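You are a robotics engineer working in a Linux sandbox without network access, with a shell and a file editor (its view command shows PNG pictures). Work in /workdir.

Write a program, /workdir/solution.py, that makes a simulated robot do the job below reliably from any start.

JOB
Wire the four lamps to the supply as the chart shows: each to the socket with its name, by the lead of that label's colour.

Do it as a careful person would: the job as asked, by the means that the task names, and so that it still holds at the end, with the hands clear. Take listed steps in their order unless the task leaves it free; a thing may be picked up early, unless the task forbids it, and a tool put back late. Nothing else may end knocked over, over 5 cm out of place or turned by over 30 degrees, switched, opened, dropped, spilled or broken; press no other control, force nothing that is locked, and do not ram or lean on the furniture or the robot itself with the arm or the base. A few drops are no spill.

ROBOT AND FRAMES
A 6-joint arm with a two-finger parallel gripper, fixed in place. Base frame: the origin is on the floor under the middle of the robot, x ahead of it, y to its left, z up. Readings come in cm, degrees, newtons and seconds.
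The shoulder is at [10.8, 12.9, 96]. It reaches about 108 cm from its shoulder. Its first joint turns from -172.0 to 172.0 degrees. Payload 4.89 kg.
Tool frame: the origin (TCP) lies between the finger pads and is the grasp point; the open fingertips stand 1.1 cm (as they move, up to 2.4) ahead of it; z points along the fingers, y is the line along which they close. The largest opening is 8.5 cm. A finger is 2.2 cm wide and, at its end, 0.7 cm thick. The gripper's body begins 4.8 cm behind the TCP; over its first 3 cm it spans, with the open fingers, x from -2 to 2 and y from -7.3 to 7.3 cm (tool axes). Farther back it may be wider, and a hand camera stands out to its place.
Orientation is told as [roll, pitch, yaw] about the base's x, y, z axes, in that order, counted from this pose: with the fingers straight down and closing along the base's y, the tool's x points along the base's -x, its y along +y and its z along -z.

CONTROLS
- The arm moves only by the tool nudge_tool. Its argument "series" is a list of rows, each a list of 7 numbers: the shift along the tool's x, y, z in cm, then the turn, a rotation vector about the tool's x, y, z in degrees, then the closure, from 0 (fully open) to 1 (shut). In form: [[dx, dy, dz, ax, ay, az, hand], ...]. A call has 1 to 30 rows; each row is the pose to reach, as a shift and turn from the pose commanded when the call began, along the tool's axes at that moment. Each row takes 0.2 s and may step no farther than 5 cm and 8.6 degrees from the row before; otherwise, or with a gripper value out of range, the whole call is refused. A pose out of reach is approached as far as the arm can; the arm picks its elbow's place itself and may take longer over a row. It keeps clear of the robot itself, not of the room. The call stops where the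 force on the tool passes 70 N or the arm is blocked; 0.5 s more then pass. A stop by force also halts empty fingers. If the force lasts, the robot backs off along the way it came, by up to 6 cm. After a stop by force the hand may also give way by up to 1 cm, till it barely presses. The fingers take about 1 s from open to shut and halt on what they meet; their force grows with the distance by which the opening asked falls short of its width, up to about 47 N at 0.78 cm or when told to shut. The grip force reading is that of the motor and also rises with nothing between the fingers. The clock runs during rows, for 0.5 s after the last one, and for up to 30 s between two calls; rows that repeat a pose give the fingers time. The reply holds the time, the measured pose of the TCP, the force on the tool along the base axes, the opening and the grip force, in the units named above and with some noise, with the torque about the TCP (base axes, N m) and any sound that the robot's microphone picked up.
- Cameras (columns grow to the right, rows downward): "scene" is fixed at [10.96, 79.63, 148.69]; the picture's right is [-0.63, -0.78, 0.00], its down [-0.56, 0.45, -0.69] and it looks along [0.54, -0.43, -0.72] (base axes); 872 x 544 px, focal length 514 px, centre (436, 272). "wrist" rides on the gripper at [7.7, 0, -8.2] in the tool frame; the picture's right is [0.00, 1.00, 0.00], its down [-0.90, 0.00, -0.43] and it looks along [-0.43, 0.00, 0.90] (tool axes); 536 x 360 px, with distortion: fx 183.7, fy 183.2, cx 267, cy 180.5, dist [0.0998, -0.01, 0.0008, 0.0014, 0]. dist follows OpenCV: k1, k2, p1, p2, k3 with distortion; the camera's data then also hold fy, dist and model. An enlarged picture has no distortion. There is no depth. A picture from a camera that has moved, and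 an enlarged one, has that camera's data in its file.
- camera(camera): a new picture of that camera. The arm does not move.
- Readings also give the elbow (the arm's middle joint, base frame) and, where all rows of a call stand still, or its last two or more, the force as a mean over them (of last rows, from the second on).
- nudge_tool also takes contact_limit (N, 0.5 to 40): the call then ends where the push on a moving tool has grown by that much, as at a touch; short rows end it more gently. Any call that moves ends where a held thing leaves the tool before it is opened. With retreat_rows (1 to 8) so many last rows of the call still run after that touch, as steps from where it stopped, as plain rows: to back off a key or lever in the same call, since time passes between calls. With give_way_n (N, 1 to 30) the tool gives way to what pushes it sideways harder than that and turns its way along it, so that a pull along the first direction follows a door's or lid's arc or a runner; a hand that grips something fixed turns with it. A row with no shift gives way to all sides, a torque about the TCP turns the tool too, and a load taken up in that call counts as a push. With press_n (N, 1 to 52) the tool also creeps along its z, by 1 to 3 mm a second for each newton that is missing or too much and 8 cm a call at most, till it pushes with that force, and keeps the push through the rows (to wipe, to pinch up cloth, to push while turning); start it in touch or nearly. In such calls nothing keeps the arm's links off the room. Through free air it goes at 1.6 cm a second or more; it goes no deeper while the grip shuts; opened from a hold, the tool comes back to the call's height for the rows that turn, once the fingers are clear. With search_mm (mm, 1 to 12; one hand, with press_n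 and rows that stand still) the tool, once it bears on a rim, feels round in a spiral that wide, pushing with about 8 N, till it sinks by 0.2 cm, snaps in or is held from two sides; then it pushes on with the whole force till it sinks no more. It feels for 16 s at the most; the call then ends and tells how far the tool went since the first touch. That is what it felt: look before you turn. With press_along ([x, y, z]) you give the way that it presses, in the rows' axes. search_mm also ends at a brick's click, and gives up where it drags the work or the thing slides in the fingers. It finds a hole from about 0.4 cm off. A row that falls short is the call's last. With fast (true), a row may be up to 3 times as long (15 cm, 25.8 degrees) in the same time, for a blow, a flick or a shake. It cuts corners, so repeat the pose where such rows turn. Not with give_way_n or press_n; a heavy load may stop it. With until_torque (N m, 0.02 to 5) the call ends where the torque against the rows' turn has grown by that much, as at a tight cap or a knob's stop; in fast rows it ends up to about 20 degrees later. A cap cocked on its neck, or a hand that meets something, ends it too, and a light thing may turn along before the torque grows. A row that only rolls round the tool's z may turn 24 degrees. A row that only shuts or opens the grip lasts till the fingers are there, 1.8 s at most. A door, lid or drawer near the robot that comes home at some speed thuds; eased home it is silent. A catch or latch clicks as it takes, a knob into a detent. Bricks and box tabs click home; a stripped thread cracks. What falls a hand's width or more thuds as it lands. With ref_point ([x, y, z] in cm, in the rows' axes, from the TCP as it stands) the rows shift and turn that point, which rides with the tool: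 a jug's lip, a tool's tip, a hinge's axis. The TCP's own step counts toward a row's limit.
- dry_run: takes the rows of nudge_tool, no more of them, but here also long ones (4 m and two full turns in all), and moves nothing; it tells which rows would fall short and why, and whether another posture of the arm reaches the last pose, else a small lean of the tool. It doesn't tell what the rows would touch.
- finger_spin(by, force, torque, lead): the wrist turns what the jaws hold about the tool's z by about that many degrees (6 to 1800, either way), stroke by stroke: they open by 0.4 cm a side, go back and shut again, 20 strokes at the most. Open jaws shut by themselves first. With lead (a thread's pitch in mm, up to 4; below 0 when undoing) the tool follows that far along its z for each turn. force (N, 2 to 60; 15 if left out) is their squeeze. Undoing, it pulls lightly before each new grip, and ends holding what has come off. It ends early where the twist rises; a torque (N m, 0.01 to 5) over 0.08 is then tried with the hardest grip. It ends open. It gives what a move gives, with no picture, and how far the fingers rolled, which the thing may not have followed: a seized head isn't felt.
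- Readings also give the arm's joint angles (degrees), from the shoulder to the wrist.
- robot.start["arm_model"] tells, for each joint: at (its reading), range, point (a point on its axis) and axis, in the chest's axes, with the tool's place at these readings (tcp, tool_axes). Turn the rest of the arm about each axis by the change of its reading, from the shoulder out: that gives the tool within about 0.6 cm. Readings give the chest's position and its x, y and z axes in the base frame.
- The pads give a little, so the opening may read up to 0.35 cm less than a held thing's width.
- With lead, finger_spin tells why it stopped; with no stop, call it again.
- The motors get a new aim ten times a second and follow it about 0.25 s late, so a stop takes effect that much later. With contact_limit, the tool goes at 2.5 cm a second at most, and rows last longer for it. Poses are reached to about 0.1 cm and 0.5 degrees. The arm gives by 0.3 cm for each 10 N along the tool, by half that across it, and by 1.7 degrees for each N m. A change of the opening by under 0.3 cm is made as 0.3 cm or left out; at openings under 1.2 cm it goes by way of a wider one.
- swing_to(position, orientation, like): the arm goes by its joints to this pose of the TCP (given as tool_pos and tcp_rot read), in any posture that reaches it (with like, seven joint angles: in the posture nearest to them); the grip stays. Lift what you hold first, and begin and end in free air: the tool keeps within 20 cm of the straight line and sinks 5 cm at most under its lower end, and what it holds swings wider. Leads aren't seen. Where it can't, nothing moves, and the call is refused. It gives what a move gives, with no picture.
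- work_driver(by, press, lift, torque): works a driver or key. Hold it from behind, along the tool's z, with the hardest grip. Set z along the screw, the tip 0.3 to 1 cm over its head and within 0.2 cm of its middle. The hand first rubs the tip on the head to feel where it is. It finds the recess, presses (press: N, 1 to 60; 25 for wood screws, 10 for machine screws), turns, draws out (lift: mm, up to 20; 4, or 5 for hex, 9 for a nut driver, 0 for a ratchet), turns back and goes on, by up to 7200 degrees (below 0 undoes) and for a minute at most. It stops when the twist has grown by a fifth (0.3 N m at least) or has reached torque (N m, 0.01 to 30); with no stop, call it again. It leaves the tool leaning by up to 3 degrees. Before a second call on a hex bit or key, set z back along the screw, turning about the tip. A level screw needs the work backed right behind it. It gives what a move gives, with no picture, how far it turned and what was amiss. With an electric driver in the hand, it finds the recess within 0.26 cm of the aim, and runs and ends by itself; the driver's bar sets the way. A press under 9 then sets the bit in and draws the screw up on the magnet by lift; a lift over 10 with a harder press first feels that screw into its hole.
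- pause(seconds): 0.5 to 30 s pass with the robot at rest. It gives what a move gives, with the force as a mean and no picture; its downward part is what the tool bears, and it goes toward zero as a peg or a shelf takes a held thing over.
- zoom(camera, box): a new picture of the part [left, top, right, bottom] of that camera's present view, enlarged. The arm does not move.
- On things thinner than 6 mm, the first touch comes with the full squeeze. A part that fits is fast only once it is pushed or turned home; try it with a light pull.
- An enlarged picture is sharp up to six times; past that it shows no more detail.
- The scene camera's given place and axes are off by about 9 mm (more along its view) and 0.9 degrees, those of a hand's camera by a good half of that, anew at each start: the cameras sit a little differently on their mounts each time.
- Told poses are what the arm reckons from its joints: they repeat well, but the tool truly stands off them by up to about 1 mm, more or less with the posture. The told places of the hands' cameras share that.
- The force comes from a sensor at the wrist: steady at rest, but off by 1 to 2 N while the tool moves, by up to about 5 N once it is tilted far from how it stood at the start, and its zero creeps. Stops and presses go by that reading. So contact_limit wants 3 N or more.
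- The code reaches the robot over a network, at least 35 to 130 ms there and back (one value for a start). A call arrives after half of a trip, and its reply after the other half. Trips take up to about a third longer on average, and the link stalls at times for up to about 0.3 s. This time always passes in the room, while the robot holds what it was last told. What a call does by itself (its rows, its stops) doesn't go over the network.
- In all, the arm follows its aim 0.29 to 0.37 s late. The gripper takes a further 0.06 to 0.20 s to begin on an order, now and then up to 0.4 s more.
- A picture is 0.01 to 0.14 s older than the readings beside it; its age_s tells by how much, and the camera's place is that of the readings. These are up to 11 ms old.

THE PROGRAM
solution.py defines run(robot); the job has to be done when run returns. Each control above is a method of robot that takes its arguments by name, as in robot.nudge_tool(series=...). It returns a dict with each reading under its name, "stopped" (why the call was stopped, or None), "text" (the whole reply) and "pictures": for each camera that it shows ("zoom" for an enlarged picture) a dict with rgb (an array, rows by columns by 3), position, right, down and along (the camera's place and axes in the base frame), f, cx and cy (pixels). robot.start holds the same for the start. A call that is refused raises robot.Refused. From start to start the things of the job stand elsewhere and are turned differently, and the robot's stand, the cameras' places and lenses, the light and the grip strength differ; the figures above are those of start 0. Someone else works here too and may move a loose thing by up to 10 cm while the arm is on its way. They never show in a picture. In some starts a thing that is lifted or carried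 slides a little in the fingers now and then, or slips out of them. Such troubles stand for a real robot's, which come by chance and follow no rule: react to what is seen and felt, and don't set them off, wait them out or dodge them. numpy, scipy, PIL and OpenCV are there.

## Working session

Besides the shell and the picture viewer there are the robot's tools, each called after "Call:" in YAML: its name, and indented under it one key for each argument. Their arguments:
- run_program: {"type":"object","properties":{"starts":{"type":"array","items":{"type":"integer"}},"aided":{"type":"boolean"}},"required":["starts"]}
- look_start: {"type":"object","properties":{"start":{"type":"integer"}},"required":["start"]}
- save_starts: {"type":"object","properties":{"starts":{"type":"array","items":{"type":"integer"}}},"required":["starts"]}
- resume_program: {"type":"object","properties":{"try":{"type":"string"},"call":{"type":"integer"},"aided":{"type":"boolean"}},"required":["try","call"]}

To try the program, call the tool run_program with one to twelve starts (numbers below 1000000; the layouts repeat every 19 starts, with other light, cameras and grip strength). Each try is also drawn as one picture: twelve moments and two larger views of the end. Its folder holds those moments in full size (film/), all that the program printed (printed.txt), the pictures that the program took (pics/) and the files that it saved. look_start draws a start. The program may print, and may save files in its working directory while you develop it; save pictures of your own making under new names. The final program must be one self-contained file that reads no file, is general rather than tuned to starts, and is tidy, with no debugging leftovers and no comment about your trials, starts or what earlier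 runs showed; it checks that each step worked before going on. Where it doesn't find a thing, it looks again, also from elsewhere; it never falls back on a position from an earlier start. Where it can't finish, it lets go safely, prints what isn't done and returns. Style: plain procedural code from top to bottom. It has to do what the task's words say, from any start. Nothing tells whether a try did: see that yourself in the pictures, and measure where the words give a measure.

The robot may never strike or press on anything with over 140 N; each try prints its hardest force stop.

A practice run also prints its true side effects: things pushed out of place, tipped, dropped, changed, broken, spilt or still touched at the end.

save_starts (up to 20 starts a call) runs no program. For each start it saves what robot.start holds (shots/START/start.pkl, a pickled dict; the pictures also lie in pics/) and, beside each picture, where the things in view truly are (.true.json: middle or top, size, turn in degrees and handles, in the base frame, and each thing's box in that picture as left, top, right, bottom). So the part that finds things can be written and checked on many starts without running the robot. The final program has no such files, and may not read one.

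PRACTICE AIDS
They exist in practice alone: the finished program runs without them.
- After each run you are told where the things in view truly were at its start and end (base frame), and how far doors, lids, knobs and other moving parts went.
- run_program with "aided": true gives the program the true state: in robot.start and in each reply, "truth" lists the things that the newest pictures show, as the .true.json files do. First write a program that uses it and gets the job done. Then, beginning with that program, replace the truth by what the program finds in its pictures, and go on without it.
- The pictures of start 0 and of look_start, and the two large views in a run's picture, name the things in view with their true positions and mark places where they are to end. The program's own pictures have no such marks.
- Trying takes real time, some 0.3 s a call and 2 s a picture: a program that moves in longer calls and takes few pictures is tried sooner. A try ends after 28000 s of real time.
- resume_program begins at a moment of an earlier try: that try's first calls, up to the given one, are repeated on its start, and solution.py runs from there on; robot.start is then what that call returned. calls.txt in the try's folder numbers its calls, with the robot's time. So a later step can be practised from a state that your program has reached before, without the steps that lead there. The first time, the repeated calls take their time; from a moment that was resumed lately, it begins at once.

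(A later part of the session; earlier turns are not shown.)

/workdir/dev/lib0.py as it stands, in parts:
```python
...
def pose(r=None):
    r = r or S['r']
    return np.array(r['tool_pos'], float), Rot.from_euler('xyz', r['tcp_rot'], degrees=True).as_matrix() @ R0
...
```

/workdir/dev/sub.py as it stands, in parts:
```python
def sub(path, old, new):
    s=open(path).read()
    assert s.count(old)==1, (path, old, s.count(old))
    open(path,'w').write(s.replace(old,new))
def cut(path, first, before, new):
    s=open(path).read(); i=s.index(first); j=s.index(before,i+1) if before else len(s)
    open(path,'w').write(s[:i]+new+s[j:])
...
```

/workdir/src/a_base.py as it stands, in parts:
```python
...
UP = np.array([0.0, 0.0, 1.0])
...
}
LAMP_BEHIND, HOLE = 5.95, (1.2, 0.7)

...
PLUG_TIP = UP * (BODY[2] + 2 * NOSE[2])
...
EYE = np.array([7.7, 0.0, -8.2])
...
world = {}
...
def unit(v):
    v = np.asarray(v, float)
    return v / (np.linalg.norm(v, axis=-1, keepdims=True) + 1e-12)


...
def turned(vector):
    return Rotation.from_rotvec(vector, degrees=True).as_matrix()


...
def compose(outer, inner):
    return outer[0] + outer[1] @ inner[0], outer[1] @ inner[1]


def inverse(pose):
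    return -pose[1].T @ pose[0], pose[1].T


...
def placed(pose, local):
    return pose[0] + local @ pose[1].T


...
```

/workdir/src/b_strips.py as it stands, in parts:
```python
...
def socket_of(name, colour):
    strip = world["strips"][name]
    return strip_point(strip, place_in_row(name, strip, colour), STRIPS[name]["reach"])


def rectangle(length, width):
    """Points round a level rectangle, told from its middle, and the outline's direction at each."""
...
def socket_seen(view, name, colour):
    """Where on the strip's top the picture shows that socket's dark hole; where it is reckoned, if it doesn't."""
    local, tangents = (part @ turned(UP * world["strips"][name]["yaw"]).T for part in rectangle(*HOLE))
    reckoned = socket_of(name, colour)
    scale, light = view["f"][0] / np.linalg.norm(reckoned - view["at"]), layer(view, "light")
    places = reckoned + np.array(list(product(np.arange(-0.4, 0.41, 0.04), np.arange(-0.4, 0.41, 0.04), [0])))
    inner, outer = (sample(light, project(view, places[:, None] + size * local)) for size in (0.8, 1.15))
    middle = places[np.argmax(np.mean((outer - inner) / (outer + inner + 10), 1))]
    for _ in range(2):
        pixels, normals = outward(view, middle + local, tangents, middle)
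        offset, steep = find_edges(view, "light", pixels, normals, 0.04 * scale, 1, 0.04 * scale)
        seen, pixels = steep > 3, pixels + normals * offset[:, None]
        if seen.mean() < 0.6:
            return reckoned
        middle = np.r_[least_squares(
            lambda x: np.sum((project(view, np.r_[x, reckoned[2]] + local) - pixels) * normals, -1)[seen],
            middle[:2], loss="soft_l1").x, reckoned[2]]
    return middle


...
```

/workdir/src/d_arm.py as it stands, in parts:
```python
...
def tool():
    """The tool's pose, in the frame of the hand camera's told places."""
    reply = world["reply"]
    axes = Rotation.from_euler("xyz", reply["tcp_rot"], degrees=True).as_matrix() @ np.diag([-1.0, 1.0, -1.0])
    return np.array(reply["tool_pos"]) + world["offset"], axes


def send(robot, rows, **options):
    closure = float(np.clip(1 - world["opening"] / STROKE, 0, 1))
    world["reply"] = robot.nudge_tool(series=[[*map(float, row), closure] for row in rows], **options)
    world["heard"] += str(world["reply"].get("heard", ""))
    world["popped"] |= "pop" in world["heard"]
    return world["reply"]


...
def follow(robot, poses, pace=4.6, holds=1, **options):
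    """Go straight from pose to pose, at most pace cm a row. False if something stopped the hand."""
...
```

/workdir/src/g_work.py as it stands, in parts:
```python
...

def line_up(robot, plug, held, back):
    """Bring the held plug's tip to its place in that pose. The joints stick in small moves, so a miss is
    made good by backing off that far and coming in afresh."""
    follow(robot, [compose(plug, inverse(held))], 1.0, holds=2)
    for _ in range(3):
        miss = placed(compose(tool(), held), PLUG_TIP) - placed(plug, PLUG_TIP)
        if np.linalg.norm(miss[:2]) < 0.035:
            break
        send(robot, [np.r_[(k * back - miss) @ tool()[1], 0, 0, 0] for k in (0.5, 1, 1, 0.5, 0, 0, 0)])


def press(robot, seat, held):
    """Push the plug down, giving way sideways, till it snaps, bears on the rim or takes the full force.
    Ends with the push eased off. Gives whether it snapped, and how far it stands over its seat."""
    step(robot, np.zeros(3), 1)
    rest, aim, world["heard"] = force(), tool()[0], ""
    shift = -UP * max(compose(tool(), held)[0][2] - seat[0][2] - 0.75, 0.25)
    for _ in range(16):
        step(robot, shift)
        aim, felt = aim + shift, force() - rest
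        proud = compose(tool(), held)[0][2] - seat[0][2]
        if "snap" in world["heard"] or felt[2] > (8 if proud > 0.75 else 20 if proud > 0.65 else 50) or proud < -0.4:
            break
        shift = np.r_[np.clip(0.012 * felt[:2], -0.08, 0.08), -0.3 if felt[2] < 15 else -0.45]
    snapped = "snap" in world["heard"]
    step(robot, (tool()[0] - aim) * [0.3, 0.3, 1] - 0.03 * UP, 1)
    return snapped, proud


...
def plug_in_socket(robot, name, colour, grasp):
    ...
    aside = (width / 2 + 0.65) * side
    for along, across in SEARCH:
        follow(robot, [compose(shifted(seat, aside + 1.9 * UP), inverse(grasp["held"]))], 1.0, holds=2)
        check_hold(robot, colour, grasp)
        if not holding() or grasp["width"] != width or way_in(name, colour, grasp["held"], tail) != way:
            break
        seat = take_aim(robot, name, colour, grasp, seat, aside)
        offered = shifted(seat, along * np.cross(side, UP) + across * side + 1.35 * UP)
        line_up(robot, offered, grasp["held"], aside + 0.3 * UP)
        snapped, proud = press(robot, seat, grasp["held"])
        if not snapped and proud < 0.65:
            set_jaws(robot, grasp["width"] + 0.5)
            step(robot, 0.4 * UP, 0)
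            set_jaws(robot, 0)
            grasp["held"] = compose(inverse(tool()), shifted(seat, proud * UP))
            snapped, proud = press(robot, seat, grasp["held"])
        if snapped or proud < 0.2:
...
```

```bash
cd /workdir; cat src/e_find.py src/f_plan.py; cat dev/hooks.py dev/build.py dev/e10.py; ls; ls dev
```

```text
# ---------------------------------------------------------------- finding the strips and the plugs

def adopt_strips(strips):
    supply = strips["supply"]
    world.update(strips=strips, board=turned(UP * supply["yaw"]), bench=supply["middle"][2] - STRIPS["supply"]["height"],
                 origin=strip_point(supply, 0.0, STRIPS["supply"]["reach"], -STRIPS["supply"]["height"]))


def on_board(u, v, height=0.0):
    """A point told from the bench under the middle of the supply's sockets."""
    return world["origin"] + np.stack(np.broadcast_arrays(u, v, height), -1) @ world["board"].T


def in_board(points):
    return (points - world["origin"]) @ world["board"]


def facing_robot():
    return world["strips"]["supply"]["yaw"] - 90


def all_labels():
    return np.vstack([label_corners(name, strip, colour) for name, strip in world["strips"].items() for colour in HUES])


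def rough_strips(robot):
    """Guesses at the strips, from parts of the scene picture and then from the hand camera's sweep."""
    size = np.array(robot.start["pictures"]["scene"]["rgb"].shape[1::-1])
    for x, y in [(0.5, 0.5), (0.5, 0.65), (0.5, 0.35), *product((0.3, 0.7), (0.25, 0.5, 0.75))]:
        yield find_strips(enlarged(robot, "scene", [*size * [x - 0.25, y - 0.25], *size * [x + 0.25, y + 0.25]]))
    height = robot.start["tool_pos"][2] + 8
    for bearing in (30, 0, 60, -30, -60):
        place = np.r_[world["shoulder"][:2], height] + 55 * heading(bearing)
        follow(robot, [raised(tool(), height), (place, tool_axes(bearing + 180, 10))])
        yield find_strips(look(robot, tool()[0] + 15 * CORNERS * [1, 1, 0] - 25 * UP))


def find_board(robot):
    """Find both strips, look at them from several sides, and fit them and the camera's mount."""
    for strips in rough_strips(robot):
        if strips is None:
            continue
        adopt_strips(strips)
        poses = [looking_at(on_board(0, 11, 3), 34, facing_robot(), slant) for slant in (20, 10, 0, -10, -20)]
        above = raised(next((pose for pose in poses if reachable(*pose, 1.0)), poses[-1]), robot.start["tool_pos"][2])
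        if not follow(robot, [raised(tool(), above[0][2]), above]):
            continue
        strips = find_strips(look(robot, on_board(np.array([-24, 24]), np.array([-9, 16]), 4)))
        if strips is None:
            continue
        adopt_strips(strips)
        views = []
        for turn, slant, distance in ((0, 25, 30), (75, 0, 27), (0, -12, 27), (-75, 0, 27), (0, 38, 25)):
            pose = looking_at(on_board(0, 5, 4), distance, facing_robot() + turn, slant)
            if reachable(*pose) and follow(robot, [pose], holds=3):
                views.append(look(robot, all_labels().mean(0) + 1.2 * (all_labels() - all_labels().mean(0)), False))
        if len(views) > 3 and calibrate(views) < 0.5:
            adopt_strips(world["strips"])
            return True
        world["mount"] = np.zeros(6)
    return False


def survey(robot, colour, attempt):
    """Look over the bench. Gives the places of that colour's loose plugs, and notes where cords lie."""
    u, v = np.meshgrid(np.arange(-60, 60, 0.125), np.arange(-18, 30, 0.125))
    grid = on_board(u, v, BODY[1])
    over = (0, -20, 20)[attempt % 3]
    for back in range(0, 30, 3):
        pose = camera_at(on_board(over, -2 - back, 45), facing_robot(), 5 - back)
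        if reachable(*pose, 0.5):
            break
    travel(robot, pose)
    wanted, coloured = np.zeros(u.shape, np.uint8), np.zeros(u.shape, np.uint8)
    for left, right in ((-60, over), (over, 60)):
        view = look(robot, on_board(np.array([left - 2, right + 2] * 2), np.array([-16, -16, 22, 22])))
        pixels, half = project(view, grid).astype(np.float32), (u >= left) & (u < right)
        for chart, mask in ((wanted, loose_mask(view, colour)), (coloured, layer(view, "any") > 0.25)):
            chart[half] = cv2.remap(mask.astype(np.float32), pixels, None, cv2.INTER_LINEAR)[half] > 0.5
    world["lying"] = grid[::4, ::4][(cv2.dilate(coloured & ~wanted, disc(3)) > 0)[::4, ::4]]
    spots = [middle for middle, hull in body_patches(wanted, coloured, 8, 1.15 if attempt < 3 else 0.85)
             if cv2.contourArea(hull.astype(np.float32)) < 16 * 64]
    places = [on_board(u[0, 0] + x / 8, v[0, 0] + y / 8, BODY[1]) for x, y in spots]
    return sorted(places, key=lambda place: np.linalg.norm((in_board(place) - [0, -6, 0]) * [1, 1.3, 0]))


def study(robot, colour, near):
    """Look at a plug from three sides; gives its pose or None."""
    poses = [viewpoint(near, ahead, aside) for ahead, aside in ((4, -16), (-18, 0), (4, 16))]
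    poses = [pose for pose in poses if pose is not None]
    if poses and np.linalg.norm(poses[-1][0] - tool()[0]) < np.linalg.norm(poses[0][0] - tool()[0]):
        poses.reverse()
    views = [look(robot, near + CORNERS * [4.5, 4.5, 2] + UP) for pose in poses if travel(robot, pose)]
    return plug_in(views, colour, near) if len(views) > 1 else None


# ---------------------------------------------------------------- choosing grasps and places

def seated_pose(name, colour, way=1):
    along = way * heading(world["strips"][name]["yaw"])
    return socket_of(name, colour) + BODY[2] * UP, np.column_stack([along, np.cross(-UP, along), -UP])


def anchor_of(colour):
    """The socket in which one end of that lead is seated, or None."""
    return next((socket_of(name, colour) for name in STRIPS if (name, colour) in world["seated"]), None)


def way_in(name, colour, held, tail):
    """Which way round a plug, held so in the tool, can go into its socket; None if neither.
    The camera has to see the label, and is best kept away from tail, where the cord runs to."""
    ways = []
    for way in (1, -1):
        at, axes = compose(seated_pose(name, colour, way), inverse(held))
        camera_side = unit(axes @ EYE * [1, 1, 0])
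        if camera_side @ world["board"][:, 1] < 0.5 and reachable(at + np.outer([0, 6], UP), np.array([axes] * 2)).all():
            room, height = clearances(at + 0.45 * UP, axes, 2 * BODY[0])
            if room > 0.2 and height > 1:
                ways.append((camera_side @ (tail - at), way))
    return min(ways)[1] if ways else None


def hand_on(middle, nose, top, half_height, slant):
    """Tool poses that take plugs from their top side, the fingers slanted toward the nose and the pads
    ending short of the body's front."""
    sin, cos = np.sin(np.radians(slant))[..., None], np.cos(np.radians(slant))[..., None]
    x, z = nose * cos + top * sin, nose * sin - top * cos
    tip = middle + nose * (BODY[2] - 0.3 - PAD * cos) + top * (PAD * np.abs(sin) - half_height - 0.3)
    return tip - TIP * z, np.stack([x, np.cross(z, x), z], -1)


def grasps(plug, slants, flips):
    """The grasps of a plug that the arm reaches and that have room, the best first."""
    side, sign, yaw, roll, slant, flip, play = np.array(list(product(
        (0, 1), (1, -1), (0, -12, 12), (0, -15, 15, -30, 30), slants, flips, (1.6, 0.7)))).T
    side = side.astype(int)
    own_top = sign[:, None] * np.eye(3)[1 - side]
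    settled = plug[1] @ turned(yaw[:, None] * own_top) @ turned(np.outer(roll, UP))
    top = np.einsum("nij,nj->ni", settled, own_top)
    at, axes = hand_on(plug[0], settled[..., 2], top, BODY[1 - side, None], slant)
    axes[..., :2] *= flip[:, None, None]
    low = np.clip(placed(plug, np.vstack([CORNERS * BODY, PLUG_TIP + CORNERS * NOSE * [1, 1, 0]]))[:, 2].min()
                  - world["bench"], -0.15, 0.05)
    cost = (np.abs(yaw) / 10 + np.abs(roll) / 14 + np.abs(slant - slants[0]) / 12 + 0.5 * side
            + 1.2 * (flip < 0) + 1.0 * (play < 1))
    found = []
    for width, spare in product(2 * BODY[:2], (1.6, 0.7)):
        pick = np.flatnonzero((2 * BODY[side] == width) & (play == spare) & reachable(at + 3.5 * UP, axes))
        if spare < 1:
            pick = pick[np.abs(yaw[pick]) + np.abs(roll[pick]) < 16]
        lift = np.maximum(low + 0.13 - clearances(at[pick], axes[pick], width + spare)[1], 0)
        lift /= np.maximum(top[pick, 2], 0.05)
        there = at[pick] + lift[:, None] * top[pick]
        room = np.min([clearances(there + rise * UP, axes[pick], width + spare)[0] for rise in (0, 1.5, 3.5)], 0)
        for i, place, up, free in zip(pick, there, lift, room):
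            if up < 0.8 and free > 0.08:
                pose = place, axes[i]
                found.append({"cost": cost[i] + 4 * max(up - 0.45, 0) + 3 * max(0.6 - free, 0), "tool": pose,
                              "held": compose(inverse(pose), (plug[0], settled[i])), "top": own_top[i],
                              "width": width, "opening": width + spare})
    return sorted(found, key=lambda grasp: grasp["cost"])


def choose_grasp(name, colour, plug, failed):
    """The best grasp unlike those that failed: one fit to plug in with, else one to move the plug with."""
    def fresh(grasp):
        return all(np.linalg.norm(grasp["tool"][0] - at) > 1.5 or turn_between(grasp["tool"][1], axes) > 10
                   for at, axes in failed)

    for grasp in grasps(plug, SLANTS[name], (1,))[:60]:
        if grasp["cost"] < 4 and fresh(grasp) and way_in(name, colour, grasp["held"], plug[0]):
            return {**grasp, "fit": True}
    return next(({**grasp, "fit": False} for grasp in grasps(plug, (10, -10, -25, 30, 50), (1, -1)) if fresh(grasp)),
                None)


def resting_place(name, colour, grasp, tried):
    """The tool pose that lays a held plug on free bench, where it can be taken with slanted fingers."""
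    plug, anchor = compose(tool(), grasp["held"]), anchor_of(colour)
    u, v, turn = np.array(list(product(np.arange(-39, 40, 1.5), np.arange(-11, 6, 2.0), range(-120, 121, 15)))).T
    own = np.column_stack([np.cross(grasp["top"], UP), grasp["top"], UP])
    half_height = abs(grasp["top"] @ BODY)
    middle, nose = on_board(u, v, half_height), heading(facing_robot() + turn)
    source = plug[0] - 15 * plug[1][:, 2] if anchor is None else anchor
    pull = (middle - source) * [1, 1, 0]
    cost = angle_between(nose, pull) / 25 + np.linalg.norm(middle - plug[0], axis=1) / 12 + np.maximum(-9 - v, 0) / 4
    if anchor is not None:
        distance = np.linalg.norm(pull, axis=1)
        cost += np.maximum(25 - distance, 0) / 4 + np.maximum(distance - 29, 0) / 3 + 99 * (distance > 0.77 * CORD)
    for place in tried:
        cost += 2 * (np.linalg.norm(middle - place, axis=1) < 4)
    if len(world["lying"]):
        cost += np.maximum(4 - cKDTree(world["lying"]).query(middle)[0], 0)
    axes = np.stack([np.cross(UP, nose), np.broadcast_to(UP, nose.shape), nose], -1) @ own.T @ grasp["held"][1].T
    at = middle - axes @ grasp["held"][0]
    good = np.flatnonzero(reachable(at + 3 * UP, axes) & (room_at(middle) > 3.5) & (cost < 50))
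    good = good[np.argsort(cost[good])[:1500]]
    room, height = clearances(at[good], axes[good], 3.4)
    at[good] += np.outer(np.maximum(0.1 - clearances(at[good], axes[good], 2.0)[1], 0), UP)
    good, choices = good[(room > 1.0) & (height > -1.0)], []
    for extra, slant in ((0, SLANTS[name][0]), (1.2, SLANTS[name][-1])):
        fit = good
        for off in (-10, 10):
            place, frame = hand_on(middle[fit] - 1.2 * nose[fit] + 0.45 * UP, nose[fit] @ turned(UP * off), UP,
                                   half_height, np.full(len(fit), slant))
            room, height = clearances(place, frame, 3.4)
            fit = fit[reachable(place + 3.5 * UP, frame, 1.0) & (room > 0.7) & (height > -0.5)]
        choices += [(cost[i] + extra, i) for i in fit[:1]]
    return (at[min(choices)[1]], axes[min(choices)[1]]) if choices else None


# ================= development only =================
import pickle as _pk, time as _tm
np.set_printoptions(precision=2, suppress=True, linewidth=200)
_D = {'calls': 0, 'n': 0, 'depth': 0, 'truth': None}
class _Proxy:
    def __init__(s, r): s._r = r; s.start = r.start; s.Refused = r.Refused
    def __getattr__(s, k):
        f = getattr(s._r, k)
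        def g(**kw):
            r = f(**kw); _D['calls'] += 1
            if r.get('truth') is not None: _D['truth'] = r['truth']
            if r.get('stopped') or r.get('heard'): _say('  !', k, r.get('stopped'), r.get('heard'), 'F', r.get('contact_force'), 'w', r.get('grip_width'), 'at', _uv(np.array(r['tool_pos'])) if 'origin' in world else '')
            return r
        return g
_let_go = let_go
def let_go(robot, opening):
    _let_go(robot, opening)
    robot.zoom(camera='scene', box=_box(robot))
def _box(robot):
    c = project(view_of(robot.start['pictures']['scene']), on_board(0, 4, 10)); c = np.clip(c, [200, 125], [671, 418])
    return [float(x) for x in (c[0] - 200, c[1] - 125, c[0] + 200, c[1] + 125)]
def _say(*a): print(f"[{_D['calls']:4d} {world.get('reply', {}).get('t', 0):6.1f}]", *a)
def _uv(p): return ((p - world['origin']) @ world['board']).round(2)
def _plug(p):
    n = p[1][:, 2] @ world['board']
    return f"{_uv(p[0])} head {(azimuth(n) + 270) % 360 - 180:.0f} down {-np.degrees(np.arcsin(n[2])):.0f} roll {np.degrees(np.arctan2(abs(p[1][2, 0]), abs(p[1][2, 1]))):.0f}"
def _held(h):
    n = h[1][:, 2]; a = np.degrees(np.arctan2(n[2], n[0]))
    gap = BODY[2] - max((np.array([s * PAD, 0, TIP]) - h[0]) @ n for s in (1, -1))
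    return f"{h[0].round(3)} a {a:.1f} yaw {np.degrees(np.arcsin(n[1])):.1f} gap {gap:.2f}"
def _strip(a):
    if isinstance(a, dict) and 'rgb' in a: return {k: v for k, v in a.items() if k not in ('rgb', 'maps')}
    if isinstance(a, (list, tuple)): return type(a)(_strip(b) for b in a)
    return None if isinstance(a, _Proxy) else a
def _state(): return {k: (_strip(v) if k != 'reply' else {a: b for a, b in v.items() if a != 'pictures'}) for k, v in world.items()}
def _wrap(name, after=None, save=False, before=None):
    f = globals()[name]
    def g(*a):
        if before: _say(name, before(*a))
        blob = _pk.dumps((_strip(a), _state())) if save else None
        t = _tm.process_time(); r = f(*a); t = _tm.process_time() - t
        if save:
            with open(f"d{_D['calls']:04d}_{name}.pkl", 'wb') as o: o.write(blob)
        if after: _say(name, '->', after(r, *a), f'({t:.1f}s)' if t > 1 else '')
        return r
    globals()[name] = g
_enlarged = enlarged
def enlarged(robot, camera, box):
    v = _enlarged(robot, camera, box); v['id'] = _D['calls']; return v
def _truth(colour, p):
    T = [t for t in (_D['truth'] or []) if t['name'] == colour + ' plug']
    if not T: return ''
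    t = min(T, key=lambda t: np.linalg.norm(t['centre'] - p[0]))
    return f" | err {(p[0] - t['centre']) @ world['board']} tilt {t.get('tilt')}"
_fit = fit_plug
def fit_plug(views, colour, plug, *a, **k):
    r = _fit(views, colour, plug, *a, **k)
    _D['fit'] = r[1]
    if len(views) == 1:
        _say('    fit', views[0].get('id'), 'moved', (r[0][0] - plug[0]) @ world['board'], f"{turn_between(r[0][1], plug[1]):.1f}deg", np.array(list(r[1].values())), _truth(colour, r[0]))
        with open(f"d{_D['calls']:04d}_fit.pkl", 'wb') as o: _pk.dump((_strip((views, colour, plug, a, k, r)), _state()), o)
    return r
_step = step
def step(robot, shift, holds=2):
    r = _step(robot, shift, holds)
    _say('      step', shift @ world['board'], 'at', _uv(tool()[0]), 'F', force() @ world['board'], r['grip_width']); return r
_wrap('calibrate', lambda r, *a: f"{r:.2f} {world['mount']} {[(s['middle'], round(s['yaw'], 2)) for s in world['strips'].values()]}", True)
_wrap('survey', lambda r, *a: [_uv(p)[:2].round(1).tolist() for p in r])
_wrap('plug_in', lambda r, v, c, n: r and _plug(r) + _truth(c, r), True)
_wrap('choose_grasp', lambda r, *a: r and f"fit {r['fit']} cost {r['cost']:.1f} w {r['width']} open {r['opening']:.1f} held {_held(r['held'])}", True)
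_wrap('take', lambda r, *a: f"{r} width {world['reply']['grip_width']}")
_wrap('pose_in_hand', lambda r, v, c, h: f"{_held(r[0])} borne {r[1]:.1f} est tilt {angle_between(compose(v['tool'], r[0])[1][:, 2], -UP):.1f}" + _truth(c, compose(v['tool'], r[0])), True)
_wrap('resting_place', lambda r, n, c, g, *a: r and _plug(compose(r, g['held'])), True)
_wrap('socket_seen', lambda r, v, n, c: (r - socket_of(n, c)) @ world['board'], True)
_wrap('take_aim', lambda r, _, n, c, g, *a: _held(g['held']) + f" tip {(placed(g['held'], PLUG_TIP)).round(3)}")
_wrap('bring_over', lambda r, *a: f"{r} at {_uv(tool()[0])}")
_wrap('come_clear', lambda r, *a: f"at {_uv(tool()[0])}")
_wrap('inspect', lambda r, *a: f"open {open_sockets()}", True)
_wrap('line_up', lambda r, _, p, h, n: f"err {(placed(compose(tool(), h), 2.3 * UP) - placed(p, 2.3 * UP)) @ world['board']} {turn_between(compose(tool(), h)[1], p[1]):.1f}")
_wrap('press', lambda r, *a: f"{r[0]} {r[1]:.2f}")
_wrap('connect', lambda r, _, n, c: f"======= {n} {c} {(n, c) in world['seated']}", True, lambda _, n, c: f"======= {n} {c}")
_run = run
def run(robot):
    _run(_Proxy(robot))
import glob, sys
s=''.join(open(f).read() for f in sorted(glob.glob('/workdir/src/*.py')))
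if 'final' not in sys.argv:
    s+=open('/workdir/dev/hooks.py').read()
    for f in sys.argv[1:]: s+=open(f).read()
compile(s,'s','exec'); open('/workdir/solution.py','w').write(s); print(len(s.splitlines()),'lines')

def wire_up(robot):
    held = (np.array([-0.55, 0, 2.2]), np.column_stack([[0, 1, 0], [-0.866, 0, 0.5], [0.5, 0, 0.866]]))
    rng = np.random.default_rng(1)
    Bd = world['board']
    for name, colour in (('lamp', 'green'), ('supply', 'green')):
        way = way_in(name, colour, held, on_board(30, 0))
        goal = compose(shifted(seated_pose(name, colour, way), 4 * UP), inverse(held))
        world['opening'] = 2
        travel(robot, goal, 14)
        for tag, back, rot, ks in (
                ('A', [1.5, 0, .3], [0, 0, 0], (.5, 1, 1, .5, 0, 0, 0)),
                ('D1', [1.2, -1.2, 1.2], [0, 0, 0], (1, 1, 0, 0, 0)),
                ('E1', [1.2, -1.2, 1.2], [2, 2, 2], (1, 1, 0, 0, 0)),
                ('Es', [1.2, -1.2, 1.2], [2, 2, 2], (1, 1, .7, .4, .2, .1, 0, 0, 0)),
                ('Z', [0, 0, 1.7], [0, 0, 0], (1, 1, 0, 0, 0))):
            out = []; cmd = np.zeros(3)
            t0 = None
            for k in range(7):
                d = np.r_[rng.uniform(-.06, .06, 2), 0] * (k > 1); cmd += d
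                R = tool()[1]
                send(robot, [np.r_[(Bd @ (kk * np.array(back) + d)) @ R, kk * np.array(rot)] for kk in ks])
                p = in_board(placed(compose(tool(), held), PLUG_TIP))
                if t0 is None: t0 = p
                out.append(p - t0 - cmd)
            out = np.array(out)
            _say(name, tag, 'std', out.std(0).round(3), 'u', out[:, 0], 'v', out[:, 1])
        for tag, ks in (('down1', (1, 1, 1)), ('down3', (.33, .66, 1, 1, 1))):
            out = []
            for k in range(5):
                R = tool()[1]; d = np.r_[rng.uniform(-.06, .06, 2), 0]
                send(robot, [np.r_[(Bd @ (kk * np.array([1.2, -1.2, 1.2]) + d)) @ R, kk * np.array([2, 2, 2])] for kk in (1, 1, 0, 0, 0)])
                p = in_board(placed(compose(tool(), held), PLUG_TIP))
                send(robot, [np.r_[-0.4 * kk * UP @ R, 0, 0, 0] for kk in ks])
                out.append(in_board(placed(compose(tool(), held), PLUG_TIP)) - p)
                send(robot, [np.r_[0.4 * UP @ R, 0, 0, 0]])
            _say(name, tag, np.array(out).T.round(2).tolist())
        follow(robot, [raised(tool(), world['bench'] + 20)])
dev
pics
runs
shots
solution.py
src
start0
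build.py
cal0.pkl
cal1.py
cal2.py
cal3.py
draw.py
e1.py
e10.py
e2.py
e3.py
e4.py
e5.py
e6.py
e7.py
e8.py
e9.py
grid.py
holes.py
hooks.py
layouts.pkl
lib0.py
load.py
m0.png
m1.png
m2.png
m3.png
m4.png
mont.py
one.py
src_bak1
sub.py
t.py
t1.py
t2.py
tr.py
v.png
world_011_start0.pkl
world_011_start19.pkl
```

```bash
cd /workdir; cat > /tmp/p1.py <<'EOF'
exec(open('/workdir/dev/sub.py').read())
sub(A,'LAMP_BEHIND, HOLE = 5.95, (1.2, 0.7)','LAMP_BEHIND, HOLE, HOLE_RAISED = 5.95, (1.2, 0.7), 0.04')
sub(B,'''    local, tangents = (part @ turned(UP * world["strips"][name]["yaw"]).T for part in rectangle(*HOLE))
    reckoned = socket_of(name, colour)
''','''    local, tangents = (part @ turned(UP * world["strips"][name]["yaw"]).T for part in rectangle(*HOLE))
    local, reckoned = local + HOLE_RAISED * UP, socket_of(name, colour)
''')
cut(G,'def line_up(','def press(','''def line_up(robot, plug, held, back):
    """Bring the held plug's tip to its place in that pose. The joints stick in small moves, so a miss is
    made good by backing off that far, with a little twist, and coming in afresh."""
    follow(robot, [compose(plug, inverse(held))], 1.0, holds=2)
    for share in (0.5, 0.8, 0.5, 0.4, 0.3, 0.3):
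        miss = placed(compose(tool(), held), PLUG_TIP) - placed(plug, PLUG_TIP)
        if np.linalg.norm(miss[:2]) < 0.04:
            break
        send(robot, [np.r_[(k * back - share * miss) @ tool()[1], [2 * k] * 3] for k in (1, 1, 0, 0, 0)])


''')
sub(G,'''        line_up(robot, offered, grasp["held"], aside + 0.3 * UP)''','''        line_up(robot, offered, grasp["held"], 1.2 * (side + unit(tool()[1] @ EYE * [1, 1, 0]) + UP))''')
EOF
python3 /tmp/p1.py && python3 dev/build.py; nproc; ls runs; cat dev/sub.py
```

```text
1450 lines
2
002_start1
003_start0
004_start0
005_start0
006_start0
007_start0
008_start0
010_start0
011_start0
011_start19
012_start1
013_start2
013_start3
013_start4
013_start5
014_start2
015_start3
016_start5
017_start5
def sub(path, old, new):
    s=open(path).read()
    assert s.count(old)==1, (path, old, s.count(old))
    open(path,'w').write(s.replace(old,new))
def cut(path, first, before, new):
    s=open(path).read(); i=s.index(first); j=s.index(before,i+1) if before else len(s)
    open(path,'w').write(s[:i]+new+s[j:])
A,B,C,D,E,F,G=('/workdir/src/%s.py'%n for n in ('a_base','b_strips','c_plugs','d_arm','e_find','f_plan','g_work'))
H='/workdir/dev/hooks.py'
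```

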